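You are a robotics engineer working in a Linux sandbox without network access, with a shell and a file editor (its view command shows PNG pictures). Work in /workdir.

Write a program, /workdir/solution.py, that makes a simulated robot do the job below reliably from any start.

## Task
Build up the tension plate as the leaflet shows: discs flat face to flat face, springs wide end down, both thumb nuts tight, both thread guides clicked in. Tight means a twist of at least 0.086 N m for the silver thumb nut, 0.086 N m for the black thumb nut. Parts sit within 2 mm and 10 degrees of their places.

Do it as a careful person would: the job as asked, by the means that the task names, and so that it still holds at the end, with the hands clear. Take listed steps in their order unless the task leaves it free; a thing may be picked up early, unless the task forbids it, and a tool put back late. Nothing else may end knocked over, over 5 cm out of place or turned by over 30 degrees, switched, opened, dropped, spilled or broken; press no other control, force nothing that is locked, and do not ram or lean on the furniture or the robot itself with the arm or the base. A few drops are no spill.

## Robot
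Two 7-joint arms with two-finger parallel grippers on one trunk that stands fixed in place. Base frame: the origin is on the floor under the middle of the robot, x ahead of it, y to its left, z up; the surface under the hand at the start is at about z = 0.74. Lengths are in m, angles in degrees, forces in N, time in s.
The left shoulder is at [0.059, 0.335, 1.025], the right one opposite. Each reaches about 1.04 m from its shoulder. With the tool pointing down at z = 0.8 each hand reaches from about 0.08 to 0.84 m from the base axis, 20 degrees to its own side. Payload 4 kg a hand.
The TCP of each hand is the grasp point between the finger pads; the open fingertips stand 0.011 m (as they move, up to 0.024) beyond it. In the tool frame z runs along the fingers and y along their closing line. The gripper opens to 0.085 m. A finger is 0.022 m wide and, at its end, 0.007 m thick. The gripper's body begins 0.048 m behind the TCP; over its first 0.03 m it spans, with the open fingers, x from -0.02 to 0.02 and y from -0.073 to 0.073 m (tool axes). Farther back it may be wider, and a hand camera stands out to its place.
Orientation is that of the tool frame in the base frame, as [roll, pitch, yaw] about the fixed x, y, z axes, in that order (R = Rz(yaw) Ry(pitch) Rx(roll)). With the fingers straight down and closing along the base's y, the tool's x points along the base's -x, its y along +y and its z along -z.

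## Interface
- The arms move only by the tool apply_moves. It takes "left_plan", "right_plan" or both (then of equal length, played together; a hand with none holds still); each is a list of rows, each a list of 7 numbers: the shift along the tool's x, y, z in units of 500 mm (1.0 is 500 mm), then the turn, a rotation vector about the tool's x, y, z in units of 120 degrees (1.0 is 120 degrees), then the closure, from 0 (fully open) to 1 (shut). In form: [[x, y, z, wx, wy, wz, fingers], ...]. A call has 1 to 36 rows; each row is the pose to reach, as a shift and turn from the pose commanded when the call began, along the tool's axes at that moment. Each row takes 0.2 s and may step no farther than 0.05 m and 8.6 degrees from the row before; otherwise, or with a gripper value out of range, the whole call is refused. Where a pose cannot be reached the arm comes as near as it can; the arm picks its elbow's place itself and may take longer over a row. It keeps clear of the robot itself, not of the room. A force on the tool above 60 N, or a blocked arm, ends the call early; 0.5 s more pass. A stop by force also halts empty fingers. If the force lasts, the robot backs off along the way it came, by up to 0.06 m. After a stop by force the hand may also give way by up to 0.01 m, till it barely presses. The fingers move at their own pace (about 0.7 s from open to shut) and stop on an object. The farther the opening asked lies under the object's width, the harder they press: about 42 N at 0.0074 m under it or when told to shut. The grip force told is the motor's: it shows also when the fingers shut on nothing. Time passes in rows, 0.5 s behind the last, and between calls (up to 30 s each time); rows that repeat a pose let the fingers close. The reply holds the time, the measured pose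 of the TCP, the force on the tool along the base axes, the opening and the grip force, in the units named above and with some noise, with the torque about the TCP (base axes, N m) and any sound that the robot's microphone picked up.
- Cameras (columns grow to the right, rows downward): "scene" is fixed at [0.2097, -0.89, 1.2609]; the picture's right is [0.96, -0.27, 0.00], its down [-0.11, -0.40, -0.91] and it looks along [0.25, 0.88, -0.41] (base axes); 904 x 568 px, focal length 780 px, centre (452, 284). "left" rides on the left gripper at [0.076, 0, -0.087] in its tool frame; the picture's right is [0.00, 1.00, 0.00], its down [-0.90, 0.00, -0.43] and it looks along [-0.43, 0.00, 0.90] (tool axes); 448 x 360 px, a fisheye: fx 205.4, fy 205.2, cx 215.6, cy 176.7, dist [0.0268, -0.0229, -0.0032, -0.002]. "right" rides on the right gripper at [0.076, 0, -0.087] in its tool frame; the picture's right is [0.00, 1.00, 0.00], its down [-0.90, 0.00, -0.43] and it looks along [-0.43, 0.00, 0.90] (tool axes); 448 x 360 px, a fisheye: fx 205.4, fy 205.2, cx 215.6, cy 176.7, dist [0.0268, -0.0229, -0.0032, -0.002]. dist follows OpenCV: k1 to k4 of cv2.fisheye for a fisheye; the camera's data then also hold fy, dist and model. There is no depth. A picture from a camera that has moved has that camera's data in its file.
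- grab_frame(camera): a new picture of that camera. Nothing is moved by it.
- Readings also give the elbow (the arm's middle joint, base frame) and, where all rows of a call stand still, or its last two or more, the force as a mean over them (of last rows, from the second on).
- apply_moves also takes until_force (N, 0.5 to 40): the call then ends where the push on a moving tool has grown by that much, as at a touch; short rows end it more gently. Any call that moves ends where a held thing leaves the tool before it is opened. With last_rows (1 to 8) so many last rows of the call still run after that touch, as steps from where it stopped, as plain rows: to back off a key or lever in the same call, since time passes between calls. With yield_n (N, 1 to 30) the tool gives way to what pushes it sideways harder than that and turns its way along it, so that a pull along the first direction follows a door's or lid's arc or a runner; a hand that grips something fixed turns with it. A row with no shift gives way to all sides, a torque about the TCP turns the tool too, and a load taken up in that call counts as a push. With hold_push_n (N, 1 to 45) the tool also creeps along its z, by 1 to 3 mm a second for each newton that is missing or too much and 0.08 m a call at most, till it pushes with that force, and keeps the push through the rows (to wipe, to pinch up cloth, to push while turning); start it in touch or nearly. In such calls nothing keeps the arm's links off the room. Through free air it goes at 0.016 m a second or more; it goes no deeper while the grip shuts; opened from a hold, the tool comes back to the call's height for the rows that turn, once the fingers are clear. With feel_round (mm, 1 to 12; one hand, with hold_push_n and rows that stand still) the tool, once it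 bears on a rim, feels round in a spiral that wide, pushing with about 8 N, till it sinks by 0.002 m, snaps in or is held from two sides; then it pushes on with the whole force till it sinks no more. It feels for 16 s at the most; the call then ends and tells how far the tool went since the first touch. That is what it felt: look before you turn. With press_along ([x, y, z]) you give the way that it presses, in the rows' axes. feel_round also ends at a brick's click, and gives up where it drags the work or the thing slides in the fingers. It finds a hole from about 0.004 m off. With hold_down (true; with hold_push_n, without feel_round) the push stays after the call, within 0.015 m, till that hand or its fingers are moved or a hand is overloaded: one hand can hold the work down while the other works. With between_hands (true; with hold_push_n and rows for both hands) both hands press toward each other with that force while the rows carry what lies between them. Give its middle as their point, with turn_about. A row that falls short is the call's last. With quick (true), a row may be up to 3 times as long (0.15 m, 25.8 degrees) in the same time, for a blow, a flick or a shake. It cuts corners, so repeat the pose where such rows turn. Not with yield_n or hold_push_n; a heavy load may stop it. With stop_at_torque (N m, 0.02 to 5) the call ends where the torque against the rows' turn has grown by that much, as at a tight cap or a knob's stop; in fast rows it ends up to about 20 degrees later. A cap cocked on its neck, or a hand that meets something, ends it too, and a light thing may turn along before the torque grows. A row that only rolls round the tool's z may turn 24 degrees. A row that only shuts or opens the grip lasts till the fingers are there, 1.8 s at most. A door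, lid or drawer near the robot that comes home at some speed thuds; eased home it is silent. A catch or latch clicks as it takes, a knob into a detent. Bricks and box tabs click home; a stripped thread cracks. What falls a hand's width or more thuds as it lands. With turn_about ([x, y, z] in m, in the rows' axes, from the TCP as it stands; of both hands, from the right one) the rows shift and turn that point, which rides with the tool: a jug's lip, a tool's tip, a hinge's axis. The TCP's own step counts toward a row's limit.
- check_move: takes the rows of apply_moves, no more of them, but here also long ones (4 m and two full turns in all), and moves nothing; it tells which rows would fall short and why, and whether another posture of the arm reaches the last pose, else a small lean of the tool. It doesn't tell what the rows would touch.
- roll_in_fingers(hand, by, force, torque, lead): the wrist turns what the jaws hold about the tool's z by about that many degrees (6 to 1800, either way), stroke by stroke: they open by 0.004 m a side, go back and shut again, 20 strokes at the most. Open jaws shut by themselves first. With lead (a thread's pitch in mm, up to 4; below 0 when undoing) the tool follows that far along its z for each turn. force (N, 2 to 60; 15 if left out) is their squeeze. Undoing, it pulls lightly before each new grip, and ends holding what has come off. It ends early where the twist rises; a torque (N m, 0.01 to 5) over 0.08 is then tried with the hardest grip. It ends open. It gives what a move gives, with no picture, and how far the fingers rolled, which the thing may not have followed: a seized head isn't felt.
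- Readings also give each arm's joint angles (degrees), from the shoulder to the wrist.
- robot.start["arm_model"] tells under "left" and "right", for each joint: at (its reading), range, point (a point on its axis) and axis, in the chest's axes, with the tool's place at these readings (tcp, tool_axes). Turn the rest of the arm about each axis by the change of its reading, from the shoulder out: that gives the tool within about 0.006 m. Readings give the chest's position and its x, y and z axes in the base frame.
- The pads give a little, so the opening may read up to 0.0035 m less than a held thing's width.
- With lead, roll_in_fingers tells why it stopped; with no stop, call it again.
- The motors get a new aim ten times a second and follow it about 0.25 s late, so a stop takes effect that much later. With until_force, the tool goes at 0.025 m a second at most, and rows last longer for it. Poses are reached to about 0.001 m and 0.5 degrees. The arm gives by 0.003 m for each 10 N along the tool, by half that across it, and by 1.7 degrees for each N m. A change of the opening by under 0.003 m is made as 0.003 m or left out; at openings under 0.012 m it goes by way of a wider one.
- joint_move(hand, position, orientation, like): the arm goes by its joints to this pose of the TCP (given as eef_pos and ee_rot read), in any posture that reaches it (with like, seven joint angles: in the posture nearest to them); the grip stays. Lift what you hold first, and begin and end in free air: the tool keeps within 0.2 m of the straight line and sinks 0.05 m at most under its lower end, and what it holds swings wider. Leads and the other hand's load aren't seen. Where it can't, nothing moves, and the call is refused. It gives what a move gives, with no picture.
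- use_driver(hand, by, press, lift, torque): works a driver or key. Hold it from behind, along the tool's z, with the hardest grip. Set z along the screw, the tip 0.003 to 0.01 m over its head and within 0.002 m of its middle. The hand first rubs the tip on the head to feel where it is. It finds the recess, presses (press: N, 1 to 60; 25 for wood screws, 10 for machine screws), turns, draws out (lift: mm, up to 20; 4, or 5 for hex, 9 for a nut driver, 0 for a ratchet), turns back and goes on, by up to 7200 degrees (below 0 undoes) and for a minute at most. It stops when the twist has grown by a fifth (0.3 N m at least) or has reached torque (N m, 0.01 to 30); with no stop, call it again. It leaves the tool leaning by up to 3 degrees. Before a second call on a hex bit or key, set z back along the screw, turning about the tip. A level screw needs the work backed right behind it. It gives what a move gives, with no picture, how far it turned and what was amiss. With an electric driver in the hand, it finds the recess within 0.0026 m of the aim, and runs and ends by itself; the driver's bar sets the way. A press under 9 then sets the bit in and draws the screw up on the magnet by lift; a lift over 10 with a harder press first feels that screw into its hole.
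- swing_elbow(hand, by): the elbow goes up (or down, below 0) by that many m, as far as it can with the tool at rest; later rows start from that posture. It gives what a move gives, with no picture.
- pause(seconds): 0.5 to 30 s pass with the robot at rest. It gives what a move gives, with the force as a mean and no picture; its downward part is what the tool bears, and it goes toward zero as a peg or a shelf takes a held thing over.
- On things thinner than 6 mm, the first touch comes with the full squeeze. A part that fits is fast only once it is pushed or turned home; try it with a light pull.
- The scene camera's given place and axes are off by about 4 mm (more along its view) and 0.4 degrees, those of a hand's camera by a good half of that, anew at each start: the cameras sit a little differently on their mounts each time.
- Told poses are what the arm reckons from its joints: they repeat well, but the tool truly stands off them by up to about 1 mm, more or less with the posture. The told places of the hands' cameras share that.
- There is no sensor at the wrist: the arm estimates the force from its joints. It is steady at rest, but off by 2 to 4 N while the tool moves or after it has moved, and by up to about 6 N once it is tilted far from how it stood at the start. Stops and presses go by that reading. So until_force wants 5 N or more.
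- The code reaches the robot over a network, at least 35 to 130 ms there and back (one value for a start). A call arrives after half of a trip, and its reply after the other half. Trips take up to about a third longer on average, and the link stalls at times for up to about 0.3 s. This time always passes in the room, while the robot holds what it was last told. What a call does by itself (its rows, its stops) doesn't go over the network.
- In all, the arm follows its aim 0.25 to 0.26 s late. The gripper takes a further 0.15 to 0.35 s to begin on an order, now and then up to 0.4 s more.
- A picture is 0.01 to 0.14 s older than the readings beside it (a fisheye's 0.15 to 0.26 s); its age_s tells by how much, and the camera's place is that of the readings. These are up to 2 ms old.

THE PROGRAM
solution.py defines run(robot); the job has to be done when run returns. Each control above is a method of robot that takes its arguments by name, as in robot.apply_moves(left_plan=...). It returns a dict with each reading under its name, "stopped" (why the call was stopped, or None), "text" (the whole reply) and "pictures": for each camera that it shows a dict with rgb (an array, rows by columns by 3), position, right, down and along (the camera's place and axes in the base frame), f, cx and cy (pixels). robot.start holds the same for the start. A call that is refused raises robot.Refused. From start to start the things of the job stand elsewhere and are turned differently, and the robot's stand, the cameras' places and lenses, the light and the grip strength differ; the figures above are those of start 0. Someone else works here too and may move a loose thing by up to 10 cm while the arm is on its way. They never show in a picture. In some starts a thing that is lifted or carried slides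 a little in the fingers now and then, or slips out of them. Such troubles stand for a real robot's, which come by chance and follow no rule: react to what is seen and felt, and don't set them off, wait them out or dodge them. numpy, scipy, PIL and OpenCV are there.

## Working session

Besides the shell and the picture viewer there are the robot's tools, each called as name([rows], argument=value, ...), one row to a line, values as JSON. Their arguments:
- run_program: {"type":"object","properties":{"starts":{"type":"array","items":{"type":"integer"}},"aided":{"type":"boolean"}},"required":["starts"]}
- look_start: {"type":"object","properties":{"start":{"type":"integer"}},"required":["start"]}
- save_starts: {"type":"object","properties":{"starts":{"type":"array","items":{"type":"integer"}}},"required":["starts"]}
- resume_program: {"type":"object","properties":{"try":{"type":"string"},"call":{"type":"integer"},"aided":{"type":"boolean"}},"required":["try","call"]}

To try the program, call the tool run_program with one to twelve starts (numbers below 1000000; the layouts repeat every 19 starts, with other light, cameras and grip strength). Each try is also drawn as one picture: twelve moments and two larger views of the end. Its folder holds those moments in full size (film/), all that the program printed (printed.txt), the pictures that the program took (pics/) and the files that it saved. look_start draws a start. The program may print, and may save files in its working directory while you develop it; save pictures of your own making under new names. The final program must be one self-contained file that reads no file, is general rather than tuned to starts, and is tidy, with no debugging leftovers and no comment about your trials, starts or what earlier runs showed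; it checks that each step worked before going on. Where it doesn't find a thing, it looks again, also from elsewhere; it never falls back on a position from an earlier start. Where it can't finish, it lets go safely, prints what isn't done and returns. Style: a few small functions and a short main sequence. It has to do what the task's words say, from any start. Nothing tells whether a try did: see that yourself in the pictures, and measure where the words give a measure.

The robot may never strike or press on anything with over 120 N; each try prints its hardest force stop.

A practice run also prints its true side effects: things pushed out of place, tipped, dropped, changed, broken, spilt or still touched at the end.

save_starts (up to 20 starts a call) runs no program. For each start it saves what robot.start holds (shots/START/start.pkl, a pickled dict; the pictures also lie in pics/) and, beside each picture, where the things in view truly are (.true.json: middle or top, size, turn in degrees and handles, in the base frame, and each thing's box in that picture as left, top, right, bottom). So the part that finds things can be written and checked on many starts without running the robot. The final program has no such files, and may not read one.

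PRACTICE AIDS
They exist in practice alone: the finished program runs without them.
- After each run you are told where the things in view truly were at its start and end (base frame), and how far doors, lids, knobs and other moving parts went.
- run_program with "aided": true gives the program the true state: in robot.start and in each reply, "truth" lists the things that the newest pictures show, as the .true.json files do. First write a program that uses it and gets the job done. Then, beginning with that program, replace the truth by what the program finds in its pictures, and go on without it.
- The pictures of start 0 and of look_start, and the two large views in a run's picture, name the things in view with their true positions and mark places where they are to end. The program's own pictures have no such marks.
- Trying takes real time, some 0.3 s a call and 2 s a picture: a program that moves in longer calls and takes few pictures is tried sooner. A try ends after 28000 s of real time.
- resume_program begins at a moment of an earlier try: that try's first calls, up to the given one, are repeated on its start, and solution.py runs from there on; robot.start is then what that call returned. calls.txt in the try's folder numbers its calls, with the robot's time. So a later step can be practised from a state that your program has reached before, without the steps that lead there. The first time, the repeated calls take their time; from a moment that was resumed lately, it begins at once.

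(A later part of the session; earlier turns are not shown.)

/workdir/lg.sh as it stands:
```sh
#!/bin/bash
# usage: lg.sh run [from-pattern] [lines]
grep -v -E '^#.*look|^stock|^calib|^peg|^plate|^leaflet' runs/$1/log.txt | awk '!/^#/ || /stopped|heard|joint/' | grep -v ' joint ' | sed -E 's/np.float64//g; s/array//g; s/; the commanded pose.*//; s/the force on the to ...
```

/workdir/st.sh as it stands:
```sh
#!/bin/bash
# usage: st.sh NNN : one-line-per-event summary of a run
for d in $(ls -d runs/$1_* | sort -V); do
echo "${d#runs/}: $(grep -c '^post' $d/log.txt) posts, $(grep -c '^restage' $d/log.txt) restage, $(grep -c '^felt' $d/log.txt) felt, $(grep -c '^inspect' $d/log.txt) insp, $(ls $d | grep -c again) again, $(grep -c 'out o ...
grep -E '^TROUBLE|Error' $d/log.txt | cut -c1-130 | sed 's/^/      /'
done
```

run_program(starts=[20,22,24,26,28,29,30,31,32,33,34,35], aided=true)

```text
start 20: the program ran to its end; ended at 1554 s after 647 calls; force stops 0; side effects: none; picture: runs/019_start20/film.png
truly, at the start (base frame, m): white felt washer middle [0.405, 0.416, 0.762], turned 101.0 degrees; small tension disc middle [0.416, 0.361, 0.759], turned 101.0 degrees; small tension disc middle [0.426, 0.306, 0.762], turned 101.0 degrees; small spring seat middle [0.436, 0.251, 0.762], turned 101.0 degrees; small beehive spring middle [0.33, 0.265, 0.747], turned -5.0 degrees; blue spacer barrel middle [0.384, 0.065, 0.745], turned 41.0 degrees; red felt washer middle [0.42, -0.11, 0.762], turned 92.0 degrees; large tension disc middle [0.422, -0.166, 0.759], turned 92.0 degrees; large tension disc middle [0.424, -0.222, 0.762], turned 92.0 degrees; large spring seat middle [0.426, -0.278, 0.762], turned 92.0 degrees; large beehive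 spring middle [0.599, -0.317, 0.749], turned -44.0 degrees; silver thumb nut middle [0.323, 0.054, 0.748], turned 60.0 degrees; thread guide middle [0.361, 0.132, 0.747], turned 104.0 degrees; black thumb nut middle [0.355, -0.211, 0.748], turned 108.0 degrees; thread guide middle [0.319, -0.069, 0.747], turned 7.0 degrees; leaflet middle [0.62, 0.048, 0.887], turned -86.0 degrees
truly, at the end (base frame, m): small tension disc middle [0.48, 0.083, 0.778], turned 96.0 degrees; small tension disc middle [0.48, 0.083, 0.783], turned 96.0 degrees; small spring seat middle [0.48, 0.083, 0.785], turned 112.0 degrees; small beehive spring middle [0.48, 0.083, 0.794], turned -7.0 degrees; blue spacer barrel middle [0.479, 0.017, 0.779], turned 22.0 degrees; large tension disc middle [0.481, 0.017, 0.788], turned 91.0 degrees; large tension disc middle [0.48, 0.017, 0.793], turned 89.0 degrees; large spring seat middle [0.48, 0.017, 0.795], turned 93.0 degrees; large beehive spring middle [0.48, 0.017, 0.806], turned -49.0 degrees; silver thumb nut middle [0.48, 0.083, 0.809], turned 58.0 degrees; thread guide middle [0.48, 0.132, 0.779], turned 88.0 degrees; black thumb nut middle [0.48, 0.017, 0.823], turned -93.0 degrees; thread guide middle [0.48, -0.032, 0.779], turned -90.0 degrees; peg board middle [0.45, 0.339, 0.752], turned -79.0 degrees; peg board middle [0.453, -0.193, 0.752], turned -88.0 degrees; orange heel lift middle [0.341, -0.76, 0.744], turned -84.0 degrees

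start 22: the program ran to its end; ended at 1698 s after 746 calls; force stops 0; side effects: none; picture: runs/019_start22/film.png
truly, at the start (base frame, m): white felt washer middle [0.498, 0.333, 0.762], turned 86.0 degrees; small tension disc middle [0.493, 0.277, 0.759], turned 86.0 degrees; small tension disc middle [0.489, 0.222, 0.762], turned 86.0 degrees; small spring seat middle [0.485, 0.166, 0.762], turned 86.0 degrees; small beehive spring middle [0.343, 0.018, 0.747], turned -120.0 degrees; blue spacer barrel middle [0.373, -0.351, 0.745], turned -174.0 degrees; red felt washer middle [0.445, -0.216, 0.762], turned 90.0 degrees; large tension disc middle [0.445, -0.272, 0.759], turned 90.0 degrees; large tension disc middle [0.445, -0.328, 0.762], turned 90.0 degrees; large spring seat middle [0.445, -0.384, 0.762], turned 90.0 degrees; large beehive spring middle [0.667, -0.395, 0.749], turned -59.0 degrees; silver thumb nut middle [0.444, 0.054, 0.748], turned 157.0 degrees; thread guide middle [0.496, 0.025, 0.755], turned -91.0 degrees; black thumb nut middle [0.577, -0.255, 0.748], turned -160.0 degrees; thread guide middle [0.605, -0.471, 0.747], turned -177.0 degrees; peg board middle [0.521, 0.247, 0.752], turned -94.0 degrees
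truly, at the end (base frame, m): small tension disc middle [0.53, -0.017, 0.778], turned 90.0 degrees; small tension disc middle [0.53, -0.017, 0.783], turned 90.0 degrees; small spring seat middle [0.53, -0.017, 0.785], turned 87.0 degrees; small beehive spring middle [0.53, -0.016, 0.794], turned -110.0 degrees; blue spacer barrel middle [0.53, -0.083, 0.779], turned -173.0 degrees; large tension disc middle [0.53, -0.083, 0.788], turned 91.0 degrees; large tension disc middle [0.53, -0.083, 0.793], turned 91.0 degrees; large spring seat middle [0.53, -0.083, 0.795], turned 85.0 degrees; large beehive spring middle [0.53, -0.083, 0.806], turned -112.0 degrees; silver thumb nut middle [0.53, -0.017, 0.809], turned 155.0 degrees; thread guide middle [0.53, 0.032, 0.779], turned 43.0 degrees; black thumb nut middle [0.53, -0.083, 0.823], turned 69.0 degrees; thread guide middle [0.53, -0.132, 0.779], turned -88.0 degrees; peg board middle [0.475, -0.3, 0.752], turned -90.0 degrees; peg board middle [0.522, 0.247, 0.752], turned -94.0 degrees

start 24: the program ran to its end; ended at 1728 s after 772 calls; force stops 0; side effects: none; picture: runs/019_start24/film.png
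truly, at the start (base frame, m): white felt washer middle [0.354, 0.446, 0.762], turned 92.0 degrees; small tension disc middle [0.355, 0.39, 0.759], turned 92.0 degrees; small tension disc middle [0.357, 0.334, 0.762], turned 92.0 degrees; small spring seat middle [0.358, 0.278, 0.762], turned 92.0 degrees; small beehive spring middle [0.249, 0.424, 0.747], turned -113.0 degrees; blue spacer barrel middle [0.388, 0.071, 0.753], turned -24.0 degrees; red felt washer middle [0.355, -0.032, 0.762], turned 62.0 degrees; large tension disc middle [0.329, -0.082, 0.759], turned 62.0 degrees; large tension disc middle [0.302, -0.131, 0.762], turned 62.0 degrees; large spring seat middle [0.276, -0.18, 0.762], turned 62.0 degrees; large beehive spring middle [0.337, 0.077, 0.749], turned 131.0 degrees; silver thumb nut middle [0.288, 0.375, 0.748], turned -167.0 degrees; thread guide middle [0.33, 0.208, 0.747], turned 116.0 degrees; black thumb nut middle [0.41, -0.138, 0.752], turned -95.0 degrees; thread guide middle [0.444, -0.299, 0.747], turned -46.0 degrees; leaflet middle [0.557, 0.11, 0.887], turned -91.0 degrees
truly, at the end (base frame, m): small tension disc middle [0.43, 0.133, 0.778], turned 90.0 degrees; small tension disc middle [0.43, 0.133, 0.783], turned 90.0 degrees; small spring seat middle [0.43, 0.133, 0.785], turned 95.0 degrees; small beehive spring middle [0.43, 0.133, 0.794], turned -129.0 degrees; blue spacer barrel middle [0.43, 0.067, 0.779], turned 67.0 degrees; large tension disc middle [0.43, 0.068, 0.788], turned 60.0 degrees; large tension disc middle [0.43, 0.068, 0.793], turned 59.0 degrees; large spring seat middle [0.429, 0.067, 0.795], turned 69.0 degrees; large beehive spring middle [0.43, 0.068, 0.806], turned 130.0 degrees; silver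 thumb nut middle [0.43, 0.133, 0.809], turned -178.0 degrees; thread guide middle [0.43, 0.182, 0.779], turned 62.0 degrees; black thumb nut middle [0.43, 0.067, 0.823], turned 133.0 degrees; thread guide middle [0.43, 0.018, 0.779], turned -89.0 degrees; peg board middle [0.386, 0.363, 0.752], turned -88.0 degrees; peg board middle [0.342, -0.12, 0.752], turned -118.0 degrees; leaflet middle [0.557, 0.11, 0.887], turned -91.0 degrees

start 26: the program ran to its end; ended at 1948 s after 880 calls; force stops 0; side effects: none; picture: runs/019_start26/film.png
truly, at the start (base frame, m): white felt washer middle [0.421, 0.306, 0.762], turned 85.0 degrees; small tension disc middle [0.417, 0.25, 0.759], turned 85.0 degrees; small tension disc middle [0.412, 0.195, 0.762], turned 85.0 degrees; small spring seat middle [0.408, 0.139, 0.762], turned 85.0 degrees; small beehive spring middle [0.574, 0.071, 0.747], turned -83.0 degrees; blue spacer barrel middle [0.386, -0.432, 0.745], turned -66.0 degrees; red felt washer middle [0.381, -0.133, 0.762], turned 95.0 degrees; large tension disc middle [0.387, -0.189, 0.759], turned 95.0 degrees; large tension disc middle [0.392, -0.244, 0.762], turned 95.0 degrees; large spring seat middle [0.397, -0.3, 0.762], turned 95.0 degrees; large beehive spring middle [0.608, -0.483, 0.749], turned -94.0 degrees; silver thumb nut middle [0.46, 0.066, 0.748], turned -151.0 degrees; thread guide middle [0.448, -0.044, 0.747], turned 135.0 degrees; black thumb nut middle [0.344, -0.376, 0.748], turned -131.0 degrees; thread guide middle [0.577, -0.31, 0.747], turned 72.0 degrees; peg board middle [0.444, 0.22, 0.752], turned -95.0 degrees
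truly, at the end (base frame, m): small tension disc middle [0.53, -0.017, 0.778], turned 88.0 degrees; small tension disc middle [0.53, -0.017, 0.783], turned 88.0 degrees; small spring seat middle [0.531, -0.017, 0.785], turned 84.0 degrees; small beehive spring middle [0.53, -0.017, 0.794], turned -23.0 degrees; blue spacer barrel middle [0.529, -0.083, 0.779], turned -69.0 degrees; large tension disc middle [0.53, -0.083, 0.788], turned 92.0 degrees; large tension disc middle [0.53, -0.083, 0.793], turned 94.0 degrees; large spring seat middle [0.531, -0.083, 0.795], turned 85.0 degrees; large beehive spring middle [0.531, -0.083, 0.806], turned -95.0 degrees; silver thumb nut middle [0.53, -0.017, 0.809], turned -162.0 degrees; thread guide middle [0.53, 0.032, 0.779], turned 90.0 degrees; black thumb nut middle [0.53, -0.083, 0.823], turned 42.0 degrees; thread guide middle [0.53, -0.132, 0.779], turned -96.0 degrees; peg board middle [0.419, -0.214, 0.752], turned -85.0 degrees; peg board middle [0.444, 0.22, 0.752], turned -95.0 degrees

start 28: the program ran to its end; ended at 1595 s after 667 calls; force stops 0; side effects: none; picture: runs/019_start28/film.png
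truly, at the start (base frame, m): white felt washer middle [0.543, 0.307, 0.762], turned 89.0 degrees; small tension disc middle [0.541, 0.251, 0.759], turned 89.0 degrees; small tension disc middle [0.54, 0.195, 0.762], turned 89.0 degrees; small spring seat middle [0.538, 0.139, 0.762], turned 89.0 degrees; small beehive spring middle [0.443, 0.207, 0.747], turned -105.0 degrees; blue spacer barrel middle [0.483, -0.169, 0.745], turned -38.0 degrees; red felt washer middle [0.52, -0.227, 0.762], turned 89.0 degrees; large tension disc middle [0.519, -0.283, 0.759], turned 89.0 degrees; large tension disc middle [0.518, -0.339, 0.762], turned 89.0 degrees; large spring seat middle [0.517, -0.395, 0.762], turned 89.0 degrees; large beehive spring middle [0.421, -0.2, 0.749], turned 1.0 degrees; silver thumb nut middle [0.64, -0.101, 0.748], turned 39.0 degrees; thread guide middle [0.542, -0.086, 0.755], turned -82.0 degrees; black thumb nut middle [0.454, -0.439, 0.748], turned -114.0 degrees; thread guide middle [0.443, -0.081, 0.747], turned 20.0 degrees; peg board middle [0.548, -0.312, 0.752], turned -91.0 degrees
truly, at the end (base frame, m): small tension disc middle [0.58, -0.017, 0.778], turned 91.0 degrees; small tension disc middle [0.58, -0.017, 0.783], turned 91.0 degrees; small spring seat middle [0.58, -0.017, 0.785], turned 92.0 degrees; small beehive spring middle [0.58, -0.017, 0.794], turned -111.0 degrees; blue spacer barrel middle [0.58, -0.083, 0.779], turned -24.0 degrees; large tension disc middle [0.58, -0.083, 0.788], turned 89.0 degrees; large tension disc middle [0.58, -0.083, 0.793], turned 92.0 degrees; large spring seat middle [0.58, -0.083, 0.795], turned 89.0 degrees; large beehive spring middle [0.58, -0.082, 0.806], turned 1.0 degrees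; silver thumb nut middle [0.58, -0.017, 0.809], turned 1.0 degrees; thread guide middle [0.58, -0.132, 0.779], turned -106.0 degrees; black thumb nut middle [0.58, -0.083, 0.823], turned 55.0 degrees; thread guide middle [0.58, 0.032, 0.779], turned 86.0 degrees; peg board middle [0.548, -0.312, 0.752], turned -91.0 degrees; peg board middle [0.571, 0.222, 0.752], turned -91.0 degrees

start 29: the program ran to its end; ended at 1713 s after 712 calls; force stops 0; side effects: none; picture: runs/019_start29/film.png
truly, at the start (base frame, m): white felt washer middle [0.437, 0.316, 0.762], turned 80.0 degrees; small tension disc middle [0.427, 0.261, 0.759], turned 80.0 degrees; small tension disc middle [0.418, 0.206, 0.762], turned 80.0 degrees; small spring seat middle [0.408, 0.151, 0.762], turned 80.0 degrees; small beehive spring middle [0.348, 0.27, 0.747], turned -109.0 degrees; blue spacer barrel middle [0.609, -0.256, 0.745], turned 141.0 degrees; red felt washer middle [0.395, -0.166, 0.762], turned 90.0 degrees; large tension disc middle [0.395, -0.222, 0.759], turned 90.0 degrees; large tension disc middle [0.395, -0.278, 0.762], turned 90.0 degrees; large spring seat middle [0.395, -0.334, 0.762], turned 90.0 degrees; large beehive spring middle [0.338, -0.296, 0.749], turned 155.0 degrees; silver thumb nut middle [0.288, 0.112, 0.748], turned -6.0 degrees; thread guide middle [0.441, 0.141, 0.756], turned 92.0 degrees; black thumb nut middle [0.493, -0.169, 0.751], turned -38.0 degrees; thread guide middle [0.297, -0.204, 0.747], turned 156.0 degrees; peg board middle [0.425, -0.25, 0.752], turned -90.0 degrees
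truly, at the end (base frame, m): small tension disc middle [0.48, 0.033, 0.778], turned 91.0 degrees; small tension disc middle [0.479, 0.033, 0.783], turned 89.0 degrees; small spring seat middle [0.48, 0.033, 0.785], turned 64.0 degrees; small beehive spring middle [0.479, 0.033, 0.794], turned -112.0 degrees; blue spacer barrel middle [0.48, -0.033, 0.779], turned -38.0 degrees; large tension disc middle [0.48, -0.033, 0.788], turned 90.0 degrees; large tension disc middle [0.479, -0.033, 0.793], turned 91.0 degrees; large spring seat middle [0.48, -0.033, 0.795], turned 91.0 degrees; large beehive spring middle [0.48, -0.033, 0.806], turned -157.0 degrees; silver thumb nut middle [0.48, 0.033, 0.809], turned -15.0 degrees; thread guide middle [0.48, -0.082, 0.779], turned -96.0 degrees; black thumb nut middle [0.48, -0.033, 0.823], turned -135.0 degrees; thread guide middle [0.48, 0.082, 0.779], turned 88.0 degrees; peg board middle [0.424, -0.25, 0.752], turned -90.0 degrees; peg board middle [0.451, 0.229, 0.752], turned -100.0 degrees

start 30: the program ran to its end; ended at 1954 s after 846 calls; force stops 0; side effects: none; picture: runs/019_start30/film.png
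truly, at the start (base frame, m): white felt washer middle [0.395, 0.284, 0.762], turned 90.0 degrees; small tension disc middle [0.395, 0.228, 0.759], turned 90.0 degrees; small tension disc middle [0.395, 0.172, 0.762], turned 90.0 degrees; small spring seat middle [0.395, 0.116, 0.762], turned 90.0 degrees; small beehive spring middle [0.596, 0.245, 0.747], turned -59.0 degrees; blue spacer barrel middle [0.295, -0.367, 0.745], turned -144.0 degrees; red felt washer middle [0.373, -0.197, 0.762], turned 99.0 degrees; large tension disc middle [0.382, -0.253, 0.759], turned 99.0 degrees; large tension disc middle [0.391, -0.308, 0.762], turned 99.0 degrees; large spring seat middle [0.4, -0.363, 0.762], turned 99.0 degrees; large beehive spring middle [0.329, -0.022, 0.749], turned 8.0 degrees; silver thumb nut middle [0.297, 0.169, 0.748], turned -49.0 degrees; thread guide middle [0.562, -0.051, 0.746], turned -51.0 degrees; black thumb nut middle [0.382, -0.039, 0.748], turned 162.0 degrees; thread guide middle [0.63, -0.3, 0.747], turned 159.0 degrees; peg board middle [0.416, -0.276, 0.752], turned -81.0 degrees
truly, at the end (base frame, m): small tension disc middle [0.481, -0.017, 0.778], turned 90.0 degrees; small tension disc middle [0.48, -0.017, 0.783], turned 91.0 degrees; small spring seat middle [0.48, -0.017, 0.785], turned 90.0 degrees; small beehive spring middle [0.48, -0.017, 0.794], turned -44.0 degrees; blue spacer barrel middle [0.48, -0.083, 0.779], turned -158.0 degrees; large tension disc middle [0.48, -0.083, 0.788], turned 97.0 degrees; large tension disc middle [0.48, -0.083, 0.793], turned 97.0 degrees; large spring seat middle [0.48, -0.083, 0.795], turned 102.0 degrees; large beehive spring middle [0.48, -0.083, 0.806], turned -8.0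 degrees; silver thumb nut middle [0.48, -0.017, 0.809], turned -59.0 degrees; thread guide middle [0.48, 0.032, 0.779], turned -179.0 degrees; black thumb nut middle [0.48, -0.083, 0.823], turned -88.0 degrees; thread guide middle [0.48, -0.132, 0.779], turned -36.0 degrees; peg board middle [0.416, -0.276, 0.752], turned -81.0 degrees; peg board middle [0.425, 0.2, 0.752], turned -90.0 degrees

start 31: the program ran to its end; ended at 1628 s after 675 calls; force stops 0; side effects: none; picture: runs/019_start31/film.png
truly, at the start (base frame, m): white felt washer middle [0.389, 0.302, 0.762], turned 99.0 degrees; small tension disc middle [0.398, 0.247, 0.759], turned 99.0 degrees; small tension disc middle [0.407, 0.191, 0.762], turned 99.0 degrees; small spring seat middle [0.416, 0.136, 0.762], turned 99.0 degrees; small beehive spring middle [0.453, 0.381, 0.747], turned -39.0 degrees; blue spacer barrel middle [0.358, -0.185, 0.745], turned -169.0 degrees; red felt washer middle [0.47, -0.22, 0.762], turned 92.0 degrees; large tension disc middle [0.471, -0.276, 0.759], turned 92.0 degrees; large tension disc middle [0.473, -0.332, 0.762], turned 92.0 degrees; large spring seat middle [0.475, -0.388, 0.762], turned 92.0 degrees; large beehive spring middle [0.514, -0.161, 0.749], turned 2.0 degrees; silver thumb nut middle [0.404, -0.145, 0.748], turned 35.0 degrees; thread guide middle [0.397, -0.098, 0.747], turned -15.0 degrees; black thumb nut middle [0.361, -0.287, 0.748], turned 168.0 degrees; thread guide middle [0.389, -0.374, 0.747], turned -101.0 degrees; peg board middle [0.432, 0.224, 0.752], turned -81.0 degrees
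truly, at the end (base frame, m): small tension disc middle [0.53, -0.017, 0.778], turned 99.0 degrees; small tension disc middle [0.53, -0.017, 0.783], turned 100.0 degrees; small spring seat middle [0.53, -0.017, 0.785], turned 110.0 degrees; small beehive spring middle [0.529, -0.017, 0.794], turned -39.0 degrees; blue spacer barrel middle [0.53, -0.083, 0.779], turned -168.0 degrees; large tension disc middle [0.53, -0.083, 0.788], turned 89.0 degrees; large tension disc middle [0.529, -0.083, 0.793], turned 91.0 degrees; large spring seat middle [0.53, -0.083, 0.795], turned 93.0 degrees; large beehive spring middle [0.531, -0.083, 0.806], turned 3.0 degrees; silver thumb nut middle [0.53, -0.017, 0.809], turned 79.0 degrees; thread guide middle [0.53, -0.132, 0.779], turned -90.0 degrees; black thumb nut middle [0.53, -0.083, 0.823], turned -23.0 degrees; thread guide middle [0.53, 0.032, 0.779], turned 84.0 degrees; peg board middle [0.502, -0.303, 0.752], turned -88.0 degrees; peg board middle [0.433, 0.224, 0.752], turned -81.0 degrees

start 32: the program ran to its end; ended at 1791 s after 797 calls; force stops 0; side effects: none; picture: runs/019_start32/film.png
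truly, at the start (base frame, m): white felt washer middle [0.468, 0.28, 0.762], turned 69.0 degrees; small tension disc middle [0.448, 0.228, 0.759], turned 69.0 degrees; small tension disc middle [0.428, 0.175, 0.762], turned 69.0 degrees; small spring seat middle [0.408, 0.123, 0.762], turned 69.0 degrees; small beehive spring middle [0.379, -0.064, 0.747], turned -148.0 degrees; blue spacer barrel middle [0.615, -0.435, 0.745], turned 128.0 degrees; red felt washer middle [0.445, -0.216, 0.762], turned 90.0 degrees; large tension disc middle [0.445, -0.272, 0.759], turned 90.0 degrees; large tension disc middle [0.445, -0.328, 0.762], turned 90.0 degrees; large spring seat middle [0.445, -0.384, 0.762], turned 90.0 degrees; large beehive spring middle [0.447, -0.097, 0.749], turned 43.0 degrees; silver thumb nut middle [0.429, -0.004, 0.748], turned 108.0 degrees; thread guide middle [0.631, 0.377, 0.747], turned 150.0 degrees; black thumb nut middle [0.599, -0.294, 0.748], turned -3.0 degrees; thread guide middle [0.341, 0.046, 0.747], turned 117.0 degrees; leaflet middle [0.662, -0.03, 0.887], turned -94.0 degrees
truly, at the end (base frame, m): small tension disc middle [0.53, -0.017, 0.778], turned 68.0 degrees; small tension disc middle [0.53, -0.017, 0.783], turned 68.0 degrees; small spring seat middle [0.53, -0.017, 0.785], turned 68.0 degrees; small beehive spring middle [0.531, -0.017, 0.794], turned -158.0 degrees; blue spacer barrel middle [0.531, -0.083, 0.779], turned 97.0 degrees; large tension disc middle [0.53, -0.083, 0.788], turned 91.0 degrees; large tension disc middle [0.53, -0.083, 0.793], turned 90.0 degrees; large spring seat middle [0.53, -0.083, 0.795], turned 88.0 degrees; large beehive spring middle [0.53, -0.083, 0.806], turned 42.0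 degrees; silver thumb nut middle [0.53, -0.017, 0.809], turned 108.0 degrees; thread guide middle [0.53, -0.132, 0.779], turned -115.0 degrees; black thumb nut middle [0.53, -0.083, 0.823], turned -35.0 degrees; thread guide middle [0.53, 0.032, 0.779], turned 89.0 degrees; peg board middle [0.475, -0.3, 0.752], turned -90.0 degrees; peg board middle [0.466, 0.191, 0.752], turned -111.0 degrees

start 33: the program ran to its end; ended at 700 s after 388 calls; force stops 0; side effects: tn pre upper is still touched; picture: runs/019_start33/film.png
truly, at the start (base frame, m): white felt washer middle [0.376, 0.394, 0.762], turned 90.0 degrees; small tension disc middle [0.377, 0.338, 0.759], turned 90.0 degrees; small tension disc middle [0.377, 0.282, 0.762], turned 90.0 degrees; small spring seat middle [0.377, 0.226, 0.762], turned 90.0 degrees; small beehive spring middle [0.283, 0.284, 0.747], turned 144.0 degrees; blue spacer barrel middle [0.328, -0.01, 0.745], turned -65.0 degrees; red felt washer middle [0.299, -0.144, 0.762], turned 104.0 degrees; large tension disc middle [0.313, -0.199, 0.759], turned 104.0 degrees; large tension disc middle [0.327, -0.253, 0.762], turned 104.0 degrees; large spring seat middle [0.341, -0.307, 0.762], turned 104.0 degrees; large beehive spring middle [0.416, -0.37, 0.749], turned -7.0 degrees; silver thumb nut middle [0.443, 0.168, 0.748], turned -109.0 degrees; thread guide middle [0.357, 0.097, 0.747], turned 100.0 degrees; black thumb nut middle [0.337, 0.164, 0.748], turned 141.0 degrees; thread guide middle [0.3, 0.045, 0.747], turned 10.0 degrees; leaflet middle [0.556, 0.061, 0.887], turned -90.0 degrees
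truly, at the end (base frame, m): small tension disc middle [0.43, 0.083, 0.778], turned 90.0 degrees; small tension disc middle [0.43, 0.083, 0.822], turned 90.0 degrees; small spring seat middle [0.377, 0.226, 0.762], turned 90.0 degrees; small beehive spring middle [0.283, 0.284, 0.747], turned 144.0 degrees; blue spacer barrel middle [0.431, 0.017, 0.779], turned -67.0 degrees; large tension disc middle [0.43, 0.017, 0.788], turned 103.0 degrees; large tension disc middle [0.327, -0.253, 0.762], turned 104.0 degrees; large spring seat middle [0.341, -0.307, 0.762], turned 104.0 degrees; large beehive spring middle [0.416, -0.37, 0.749], turned -7.0 degrees; silver thumb nut middle [0.443, 0.168, 0.748], turned -109.0 degrees; thread guide middle [0.43, 0.132, 0.779], turned 86.0 degrees; black thumb nut middle [0.337, 0.164, 0.748], turned 141.0 degrees; thread guide middle [0.43, -0.032, 0.779], turned -90.0 degrees; leaflet middle [0.556, 0.061, 0.887], turned -90.0 degrees; peg board middle [0.407, 0.31, 0.752], turned -90.0 degrees; peg board middle [0.349, -0.218, 0.752], turned -76.0 degrees
, hand.held.centre, hand.held.axis, hand.tool.origin, hand.tool.axes), [hand.look()])
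                                     ^^^^^^^^^^^^^^^^
AttributeError: 'NoneType' object has no attribute 'centre'

start 34: the program ran to its end; ended at 2208 s after 990 calls; force stops 0; side effects: none; picture: runs/019_start34/film.png
truly, at the start (base frame, m): white felt washer middle [0.448, 0.222, 0.762], turned 88.0 degrees; small tension disc middle [0.447, 0.166, 0.759], turned 88.0 degrees; small tension disc middle [0.445, 0.11, 0.762], turned 88.0 degrees; small spring seat middle [0.443, 0.054, 0.762], turned 88.0 degrees; small beehive spring middle [0.354, -0.044, 0.747], turned 122.0 degrees; blue spacer barrel middle [0.431, -0.108, 0.745], turned -143.0 degrees; red felt washer middle [0.46, -0.248, 0.762], turned 95.0 degrees; large tension disc middle [0.464, -0.304, 0.759], turned 95.0 degrees; large tension disc middle [0.469, -0.36, 0.762], turned 95.0 degrees; large spring seat middle [0.473, -0.416, 0.762], turned 95.0 degrees; large beehive spring middle [0.566, -0.162, 0.757], turned 1.0 degrees; silver thumb nut middle [0.573, -0.04, 0.756], turned 172.0 degrees; thread guide middle [0.559, 0.295, 0.747], turned -92.0 degrees; black thumb nut middle [0.596, -0.488, 0.748], turned 91.0 degrees; thread guide middle [0.407, -0.48, 0.747], turned -23.0 degrees; peg board middle [0.496, -0.33, 0.752], turned -85.0 degrees
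truly, at the end (base frame, m): small tension disc middle [0.53, -0.067, 0.778], turned 93.0 degrees; small tension disc middle [0.53, -0.067, 0.783], turned 90.0 degrees; small spring seat middle [0.53, -0.067, 0.785], turned 90.0 degrees; small beehive spring middle [0.53, -0.067, 0.794], turned 97.0 degrees; blue spacer barrel middle [0.53, -0.133, 0.779], turned -144.0 degrees; large tension disc middle [0.53, -0.132, 0.788], turned 90.0 degrees; large tension disc middle [0.53, -0.132, 0.793], turned 90.0 degrees; large spring seat middle [0.53, -0.133, 0.795], turned 131.0 degrees; large beehive spring middle [0.53, -0.133, 0.806], turned -23.0 degrees; silver thumb nut middle [0.53, -0.067, 0.809], turned -118.0 degrees; thread guide middle [0.53, -0.018, 0.779], turned 89.0 degrees; black thumb nut middle [0.53, -0.133, 0.823], turned -106.0 degrees; thread guide middle [0.53, -0.182, 0.779], turned -87.0 degrees; peg board middle [0.496, -0.33, 0.752], turned -85.0 degrees; peg board middle [0.476, 0.137, 0.752], turned -92.0 degrees

start 35: the program ran to its end; ended at 1556 s after 650 calls; force stops 0; side effects: none; picture: runs/019_start35/film.png
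truly, at the start (base frame, m): white felt washer middle [0.328, 0.3, 0.762], turned 100.0 degrees; small tension disc middle [0.338, 0.245, 0.759], turned 100.0 degrees; small tension disc middle [0.347, 0.19, 0.762], turned 100.0 degrees; small spring seat middle [0.357, 0.135, 0.762], turned 100.0 degrees; small beehive spring middle [0.498, 0.076, 0.747], turned 77.0 degrees; blue spacer barrel middle [0.55, -0.306, 0.745], turned 15.0 degrees; red felt washer middle [0.368, -0.266, 0.762], turned 106.0 degrees; large tension disc middle [0.384, -0.32, 0.759], turned 106.0 degrees; large tension disc middle [0.399, -0.374, 0.762], turned 106.0 degrees; large spring seat middle [0.414, -0.428, 0.762], turned 106.0 degrees; large beehive spring middle [0.331, -0.041, 0.749], turned 29.0 degrees; silver thumb nut middle [0.582, 0.213, 0.748], turned 10.0 degrees; thread guide middle [0.436, -0.18, 0.747], turned 50.0 degrees; black thumb nut middle [0.413, 0.034, 0.748], turned -42.0 degrees; thread guide middle [0.295, 0.019, 0.747], turned -129.0 degrees; leaflet middle [0.634, -0.05, 0.887], turned -90.0 degrees
truly, at the end (base frame, m): small tension disc middle [0.48, -0.017, 0.778], turned 98.0 degrees; small tension disc middle [0.479, -0.017, 0.783], turned 100.0 degrees; small spring seat middle [0.479, -0.017, 0.785], turned 108.0 degrees; small beehive spring middle [0.479, -0.017, 0.794], turned 74.0 degrees; blue spacer barrel middle [0.48, -0.083, 0.779], turned 16.0 degrees; large tension disc middle [0.479, -0.083, 0.788], turned 105.0 degrees; large tension disc middle [0.48, -0.083, 0.793], turned 105.0 degrees; large spring seat middle [0.48, -0.083, 0.795], turned 114.0 degrees; large beehive spring middle [0.48, -0.083, 0.806], turned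 20.0 degrees; silver thumb nut middle [0.48, -0.017, 0.809], turned -163.0 degrees; thread guide middle [0.48, -0.132, 0.779], turned -89.0 degrees; black thumb nut middle [0.48, -0.083, 0.823], turned 22.0 degrees; thread guide middle [0.48, 0.032, 0.779], turned 91.0 degrees; peg board middle [0.42, -0.339, 0.752], turned -74.0 degrees; peg board middle [0.371, 0.223, 0.752], turned -80.0 degrees
```

```bash
cd /workdir; ./st.sh 019; tail -32 runs/019_start33/log.txt | head -14 | cut -c1-330
```

```text
019_start20: 15 posts, 0 restage, 3 felt, 15 insp, 0 again, 1 short, 0 thud, t=#647 t=1553 END cpu 38.71
019_start22: 16 posts, 1 restage, 6 felt, 17 insp, 1 again, 0 short, 1 thud, t=#746 t=1698 END cpu 47.87
      TROUBLE the right hand did not get there (stopped in row 16 (right hand): the held thing left the tool; the commanded pose is now 
019_start24: 15 posts, 3 restage, 2 felt, 18 insp, 0 again, 6 short, 0 thud, t=#772 t=1727 END cpu 47.39
019_start26: 17 posts, 1 restage, 6 felt, 19 insp, 3 again, 0 short, 0 thud, t=#880 t=1947 END cpu 63.82
      TROUBLE the small beehive spring at the pre-tension post did not go on
      TROUBLE the right hand did not get there (stopped in row 7 (right hand): the held thing left the tool; the commanded pose is now t
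019_start28: 15 posts, 1 restage, 1 felt, 16 insp, 0 again, 0 short, 0 thud, t=#667 t=1595 END cpu 39.41
019_start29: 15 posts, 3 restage, 5 felt, 18 insp, 0 again, 2 short, 0 thud, t=#712 t=1712 END cpu 44.55
019_start30: 17 posts, 4 restage, 2 felt, 21 insp, 2 again, 2 short, 0 thud, t=#846 t=1954 END cpu 214.8
      TROUBLE the fingers did not close on the thread guide
      TROUBLE there is no room to take the large beehive spring
019_start31: 15 posts, 1 restage, 6 felt, 16 insp, 0 again, 0 short, 0 thud, t=#675 t=1628 END cpu 40.06
019_start32: 16 posts, 1 restage, 3 felt, 18 insp, 2 again, 0 short, 0 thud, t=#797 t=1791 END cpu 59.23
      TROUBLE the thread guide was not reached
019_start33: 7 posts, 0 restage, 2 felt, 8 insp, 0 again, 2 short, 0 thud, t=#388 t=700 END cpu 22.99
      AttributeError: 'NoneType' object has no attribute 'centre'
019_start34: 16 posts, 2 restage, 3 felt, 32 insp, 3 again, 0 short, 0 thud, t=#990 t=2208 END cpu 240.8
      TROUBLE there is no room to take the large beehive spring
019_start35: 15 posts, 0 restage, 3 felt, 15 insp, 0 again, 0 short, 0 thud, t=#650 t=1555 END cpu 39.44
#383 t=690.2 apply l n=11 {'until_force': 9} [0.3776, 0.282, 0.783] [180.0, -0.1, -89.7] F [-1.1, -1.1, -1.2] w 0.0363 0.1 j [22, 31, 18, 130, -25, 22, 107] 
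#384 t=692.0 apply l n=3  [0.3776, 0.282, 0.783] [180.0, -0.1, -89.7] F [-1.1, -1.2, -1.1] w 0.0216 31.1 j [22, 31, 18, 130, -25, 22, 107] 
width 21.6 23.0
#385 t=694.2 apply l n=8  [0.3777, 0.2822, 0.8082] [180.0, -0.1, -89.7] F [-1.4, -0.6, -1.4] w 0.0216 31.0 j [26, 27, 24, 129, -24, 28, 106] 
#386 check_move {} every row is in reach
over 90 -0.0
#387 t=698.3 apply l n=17  [0.4303, 0.0822, 0.8602] [179.8, 0.1, -90.3] F [-2.2, -0.2, -1.3] w 0.0216 31.0 j [51, 32, 25, 103, -18, 49, 73] 
#388 t=700.3 apply l n=7  [0.4301, 0.083, 0.8348] [179.8, 0.1, -90.3] F [-1.1, -0.4, -1.7] w 0.0044 28.3 j [50, 35, 24, 104, -19, 45, 74] 
Traceback (most recent call last):
  File "solution.py", line 1412, in run
    try: _run(Spy(robot))
         ~~~~^^^^^^^^^^^^
  File "solution.py", line 1372, in run
    job.work()
```

```bash
cd /workdir && for r in 22 26 30 32; do echo "--- $r"; ./lg.sh 019_start$r | grep -B7 -A7 '^TROUBLE' | grep -v -E '^(over|sunk|width)' | cut -c1-200; done
```

```text
--- 22
post -0.28 0.20 -0.5
===== black thumb nut at the main post
inspect black thumb nut [ 47.19 -205.19 8.5 ] 0.87 -> [ 47.14 -204.58 8.5 ] [0. 0. 1.] 0.66
grip right ([ 47.14, -204.58, 26.9 ]), yaw=-120, tilt=0, lean=0.0), width=(27.2), opening=(41.15), way=([ 0., -0., 1.]))
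#610 t=1097.2 apply r n=24 [0.5109, -0.1835, 0.8798] [179.9, 0.1, 109.6] F [-0.3, -0.2, -1.6] w 0.0 19.1 heard: thud | stopped in row 16 (right hand): the held thing left the tool
TROUBLE the right hand did not get there (stopped in row 16 (right hand): the held thing left the tool
post -0.50 -0.48 +0.0
inspect black thumb nut [ -17.67 -153.47 18.5 ] 0.73 -> [ -17.52 -153.18 18.5 ] [0. 0. 1.] 0.67
grip right ([ -17.52, -153.18, 36.9 ]), yaw=-90, tilt=0, lean=0.0), width=(27.2), opening=(41.09), way=([ 0., -0., 1.]))
#686 t=1223.9 apply r n=3 {'hold_push_n': 6, 'feel_round': 3} [0.528, -0.0831, 0.8453] [-179.9, 0.2, -179.3] F [2.5, 0.2, 1.5] w 0.0256 25.0 the right tool went since the first touch: [-0.0016, 0.0, -
started 4.0 [-2.26 -0.13] -120.1
--- 26
felt 16.39 [0.22 0.09]
#601 t=1112.4 apply l n=3 {'hold_push_n': 6, 'feel_round': 3} [0.5297, -0.0163, 0.8166] [-178.6, -1.5, -90.9] F [-1.1, 0.8, 1.1] w 0.012 34.7 the left tool went since the first touch: [-0.0001, 0.0004
felt 16.29 [0.42 0.29]
#603 t=1122.5 apply l n=3 {'hold_push_n': 6, 'feel_round': 3} [0.5297, -0.0158, 0.8167] [-178.0, -2.3, -91.3] F [-2.4, 0.7, -0.6] w 0.012 34.6 the left tool went since the first touch: [-0.0004, 0.000
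felt 16.20 [0.42 0.79]
TROUBLE the small beehive spring at the pre-tension post did not go on
#606 t=1128.1 apply l n=7 {'until_force': 9} [0.4297, -0.0501, 0.7698] [-180.0, 0.1, -89.7] F [-1.9, 0.2, 0.1] w 0.012 34.8 stopped in row 6 (left hand): FORCE
post -0.37 -0.36 +0.0
inspect small beehive spring [-100.2 0.31 7. ] 0.70 -> [-100.08 0.58 7. ] [0. 0. 1.] 0.66
grip left ([-100.08, 0.58, 25.43]), yaw=90, tilt=0, lean=0.0), width=(14.4), opening=(28.37), way=([0., 0., 1.]))
--
post -0.27 0.18 -0.5
===== black thumb nut at the main post
inspect black thumb nut [-186.02 -325.78 8.5 ] 0.94 -> [-185.69 -325.35 8.5 ] [0. 0. 1.] 0.79
grip right ([-185.69, -325.35, 26.9 ]), yaw=-90, tilt=0, lean=0.0), width=(27.2), opening=(41.09), way=([ 0., -0., 1.]))
#743 t=1356.3 apply r n=8 [0.3442, -0.3755, 0.7927] [180.0, 0.0, 89.9] F [2.3, 1.4, 0.2] w 0.0 28.3 stopped in row 7 (right hand): the held thing left the tool
TROUBLE the right hand did not get there (stopped in row 7 (right hand): the held thing left the tool
post -0.56 -0.57 +0.5
inspect black thumb nut [-187. -326.33 8.5 ] 0.90 -> [-186.71 -325.92 8.5 ] [0. 0. 1.] 0.80
grip right ([-186.71, -325.92, 26.9 ]), yaw=-90, tilt=0, lean=0.0), width=(27.2), opening=(41.09), way=([ 0., -0., 1.]))
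#819 t=1480.6 apply r n=3 {'hold_push_n': 6, 'feel_round': 3} [0.5299, -0.0835, 0.8485] [179.6, 0.8, 179.9] F [1.1, 0.9, 0.2] w 0.0272 34.7 the right tool went since the first touch: [-0.0002, -0.0002
started 1.70 [-0.27 -0.33] -119.80
--- 30
felt 48.60 [-0.65 -0.44]
post -1.47 0.74 +0.5
===== thread guide at the right hole
inspect thread guide [82.09 -1.03 6.18] 0.36 -> [81.75 -0.88 6.4 ] [-0.79 -0.61 0. ] 0.40
restage
grip right ([ 65.89, -13.82, 29.73]), yaw=np.int64(-140), tilt=-30, lean=0), width=(13.0), opening=(21.75), way=([-0.38, -0.32, 0.87]))
TROUBLE the fingers did not close on the thread guide
post 0.02 0.03 +0.5
inspect thread guide [ 138.97 -246.69 13. ] 0.32 -> [ 150.49 -249.59 6.5 ] [-0.93 0.37 0. ] 0.49
restage
grip right ([ 147.07, -255.51, 25.54]), yaw=np.int64(-120), tilt=-40, lean=0), width=(26.0), opening=(41.55), way=([-0.32, -0.56, 0.77]))
inspect thread guide [-140.31 -20.29 6.71] 1.00 -> [-138.16 -19.12 6.5 ] [-0.59 0.81 0. ] 0.52
grip right ([-146.8 , -7.36, 27.51]), yaw=(-53.69), tilt=25, lean=0.0), width=(13.0), opening=(26.99), way=([-0.25, 0.34, 0.91]))
--
post -0.32 0.24 -1.0
===== large beehive spring at the main post
inspect large beehive spring [-151. 28.5 9. ] 0.70 -> silver thumb nut [-117.69 23.23 8.5 ] [0. 0. 1.] -0.05
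inspect large beehive spring [114.03 291.61 9. ] 0.34 -> silver thumb nut [113.67 309.3 8.5 ] [0. 0. 1.] -0.03
inspect large beehive spring [200.97 214.83 9. ] 0.13 -> [219.17 219.88 11.58] [ 0.94 -0.03 0.34] 0.44
restage
TROUBLE there is no room to take the large beehive spring
post -0.27 -0.35 +1.0
inspect large beehive spring [-204.19 64. 9. ] 0.65 -> [-204.31 64. 9. ] [0. 0. 1.] 0.68
grip left ([-204.31, 64. , 25.34]), yaw=90, tilt=0, lean=0.0), width=(18.4), opening=(32.38), way=([0., 0., 1.]))
post -0.27 0.21 +0.0
--- 32
===== thread guide at the right hole
inspect thread guide [100.7 427.8 6.5] 0.44 -> [100.63 427.68 6.5 ] [-0.87 0.5 0. ] 0.50
restage
grip left ([ 94.56, 431.15, 25.94]), yaw=np.int64(150), tilt=0, lean=0), width=(13.0), opening=(27.09), way=([0., 0., 1.]))
inspect thread guide [-149.67 29.45 6.4 ] 1.00 -> [-151.68 29.45 6.5 ] [0. 1. 0.] 0.46
grip right ([-151.62, 44.04, 27.5 ]), yaw=(-90.22), tilt=25, lean=0.0), width=(13.0), opening=(26.99), way=([0. , 0.42, 0.91]))
TROUBLE the thread guide was not reached
post 0.07 0.06 +1.0
inspect thread guide [-151.72 29.22 6.5 ] 0.41 -> [-151.8 29.05 6.5 ] [0.03 1. 0. ] 0.39
grip right ([-151.33, 43.63, 27.5 ]), yaw=(-91.85), tilt=25, lean=0.0), width=(13.0), opening=(26.99), way=([0.01, 0.42, 0.91]))
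#323 t=561.1 apply r n=17 {'until_force': 20} [0.5297, -0.1318, 0.8156] [179.5, -0.2, 89.7] F [-0.6, 0.3, 1.5] w 0.0 25.7 heard: snap | stopped in row 15 (right hand): FORCE
```

```bash
cd /workdir && for d in runs/019_*; do echo "${d#runs/019_} $(./lg.sh ${d#runs/} | awk '/===== black/,0' | grep -E '^(started|not caught|nut)' | sed -E 's/^(nut [-0-9.]*) .*/\1/' | tr '\n' ' ')"; done; ./lg.sh 019_start34 | awk '/===== large beehive/,/===== black/' | cut -c1-170
```

```text
start20 started 1.80 [-0.14 -0.7 ] -119.99 nut 1.39 nut 3.39 nut 3.19 started 4.30 [0.76 0.37] -120.89 nut 1.60 nut 3.69 nut 4.79 
start22 started 4.0 [-2.26 -0.13] -120.1 nut 2.69 nut 4.80 nut 5.10 started 3.5 [-1.1 0.64] -120.6 nut 2.10 nut 3.70 nut 5.20 
start24 started 1.99 [0.21 0.75] -119.9 nut 1.30 nut 2.80 nut 3.20 started 3.39 [-0.16 -0.2 ] -119.79 nut 1.50 nut 3.0 nut 4.39 
start26 started 1.70 [-0.27 -0.33] -119.80 nut 2.0 nut 3.80 nut 3.80 started 2.69 [0.24 0.26] -120.09 nut 0.30 nut 1.90 nut 3.39 
start28 started 5.40 [-0.72 0.18] -120.20 nut 2.29 nut 3.09 nut 3.09 started 3.20 [-1.68 -0.12] -119.79 nut 2.10 nut 3.70 nut 3.90 
start29 started 3.59 [0.72 0.2 ] -120.10 nut 1.90 nut 2.50 nut 3.80 started 4.30 [ 2.25 -1.32] -120.0 nut 1.69 nut 3.0 nut 3.80 
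start30 started 2.09 [-0.03 0.04] -120.10 nut 2.80 nut 5.30 nut 7.30 started 5.60 [ 1.3 -1.49] -118.80 nut 3.20 nut 5.20 nut 6.39 
start31 started 1.89 [-0.66 0.25] -119.60 nut 3.89 nut 6.49 nut 7.49 started 2.39 [-1.94 0.45] -120.09 nut 2.80 nut 4.89 nut 6.80 
start32 started 2.30 [-0.22 0.46] -119.69 nut 3.19 nut 4.69 nut 4.79 started 2.50 [-0.05 -0.19] -120.29 nut 1.29 nut 2.39 nut 2.70 
start33 
start34 started 1.40 [-0.26 -0.75] -120.29 nut 2.59 nut 3.69 nut 4.19 started 3.09 [0.4 0.3] -118.60 nut 0.89 nut 0.60 nut 1.0 
start35 started 2.00 [0.33 0.39] -119.10 nut 1.60 nut 3.70 nut 5.89 started 3.80 [ 0.86 -0.25] -119.89 nut 2.09 nut 3.89 nut 4.79 
===== large beehive spring at the main post
inspect large beehive spring [45.39 78.89 15.64] 0.28 -> [32.5 73.18 19.36] [ 0.61 -0.73 0.31] 0.23
inspect large beehive spring [ 98.01 265.48 8.99] 0.20 -> [ 99.14 266.93 10.27] [ 0.57 -0.8 0.16] 0.19
inspect large beehive spring [-42.27 -71.03 15.42] 0.15 -> [-35.55 -74.49 17.55] [-0.86 -0.02 -0.52] 0.18
inspect large beehive spring [-84.48 210.2 19. ] 0.11 -> silver thumb nut [-120.46 213.52 8.5 ] [0. 0. 1.] -0.09
inspect large beehive spring [38. 77.53 16.98] 0.23 -> [36.67 76.85 16.39] [-0.39 0.92 -0.09] 0.24
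inspect large beehive spring [ 30.5 -68.58 17.19] 0.18 -> [ 35.41 -62.88 17. ] [0. 0. 1.] 0.28
inspect large beehive spring [206.41 327.61 8.99] 0.15 -> [220.81 325.34 11.71] [0.92 0. 0.4 ] 0.32
inspect large beehive spring [-33.48 82.87 16.2 ] 0.14 -> [-35.47 73.73 16.46] [-0.95 -0.03 -0.31] 0.09
restage
TROUBLE there is no room to take the large beehive spring
post -0.30 -0.26 +0.0
inspect large beehive spring [-38.61 -73.85 16.2 ] 0.29 -> [-38.88 -76.21 17.78] [-1. 0. 0.07] 0.13
inspect large beehive spring [ 38. -72.97 16.97] 0.20 -> [ 35.43 -62.85 17. ] [0. 0. 1.] 0.35
restage
grip right ([ 42.43, -62.85, 37.84]), yaw=np.int64(0), tilt=0, lean=0), width=(18.4), opening=(32.39), way=([0., 0., 1.]))
width 16.9 18.4
#781 t=1463.5 apply r n=7 {'until_force': 9} [0.4297, -0.1061, 0.7731] [179.9, -0.2, 90.5] F [-0.5, 0.7, 0.6] w 0.0155 43.4 stopped in row 6 (right hand): FORCE
inspect large beehive spring [-100.47 0.28 13.22] 1.00 -> silver thumb nut [-100.45 2.77 8.5 ] [0. 0. 1.] 0.18
inspect large beehive spring [ 38. -72.97 16.97] 0.20 -> [ 32.89 -81.37 16.11] [-0.07 0.99 -0.12] 0.09
inspect large beehive spring [-23.46 -34.59 43.19] 0.16 -> [-35.63 -20.68 16.82] [-0.93 0.01 -0.36] 0.18
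inspect large beehive spring [205.39 275.07 8.98] 0.13 -> silver thumb nut [188.23 268.41 8.5 ] [0. 0. 1.] -0.06
inspect large beehive spring [-70.02 74.5 9. ] 0.53 -> [-69.53 74.77 9. ] [0. 0. 1.] 0.50
grip left ([-69.53, 74.77, 25.34]), yaw=30, tilt=0, lean=0.0), width=(18.4), opening=(32.37), way=([0., 0., 1.]))
width 18.0 18.4
over 90 -0.0
sunk 23.0 of 24.0
post -0.30 0.20 -0.5
===== black thumb nut at the main post
```

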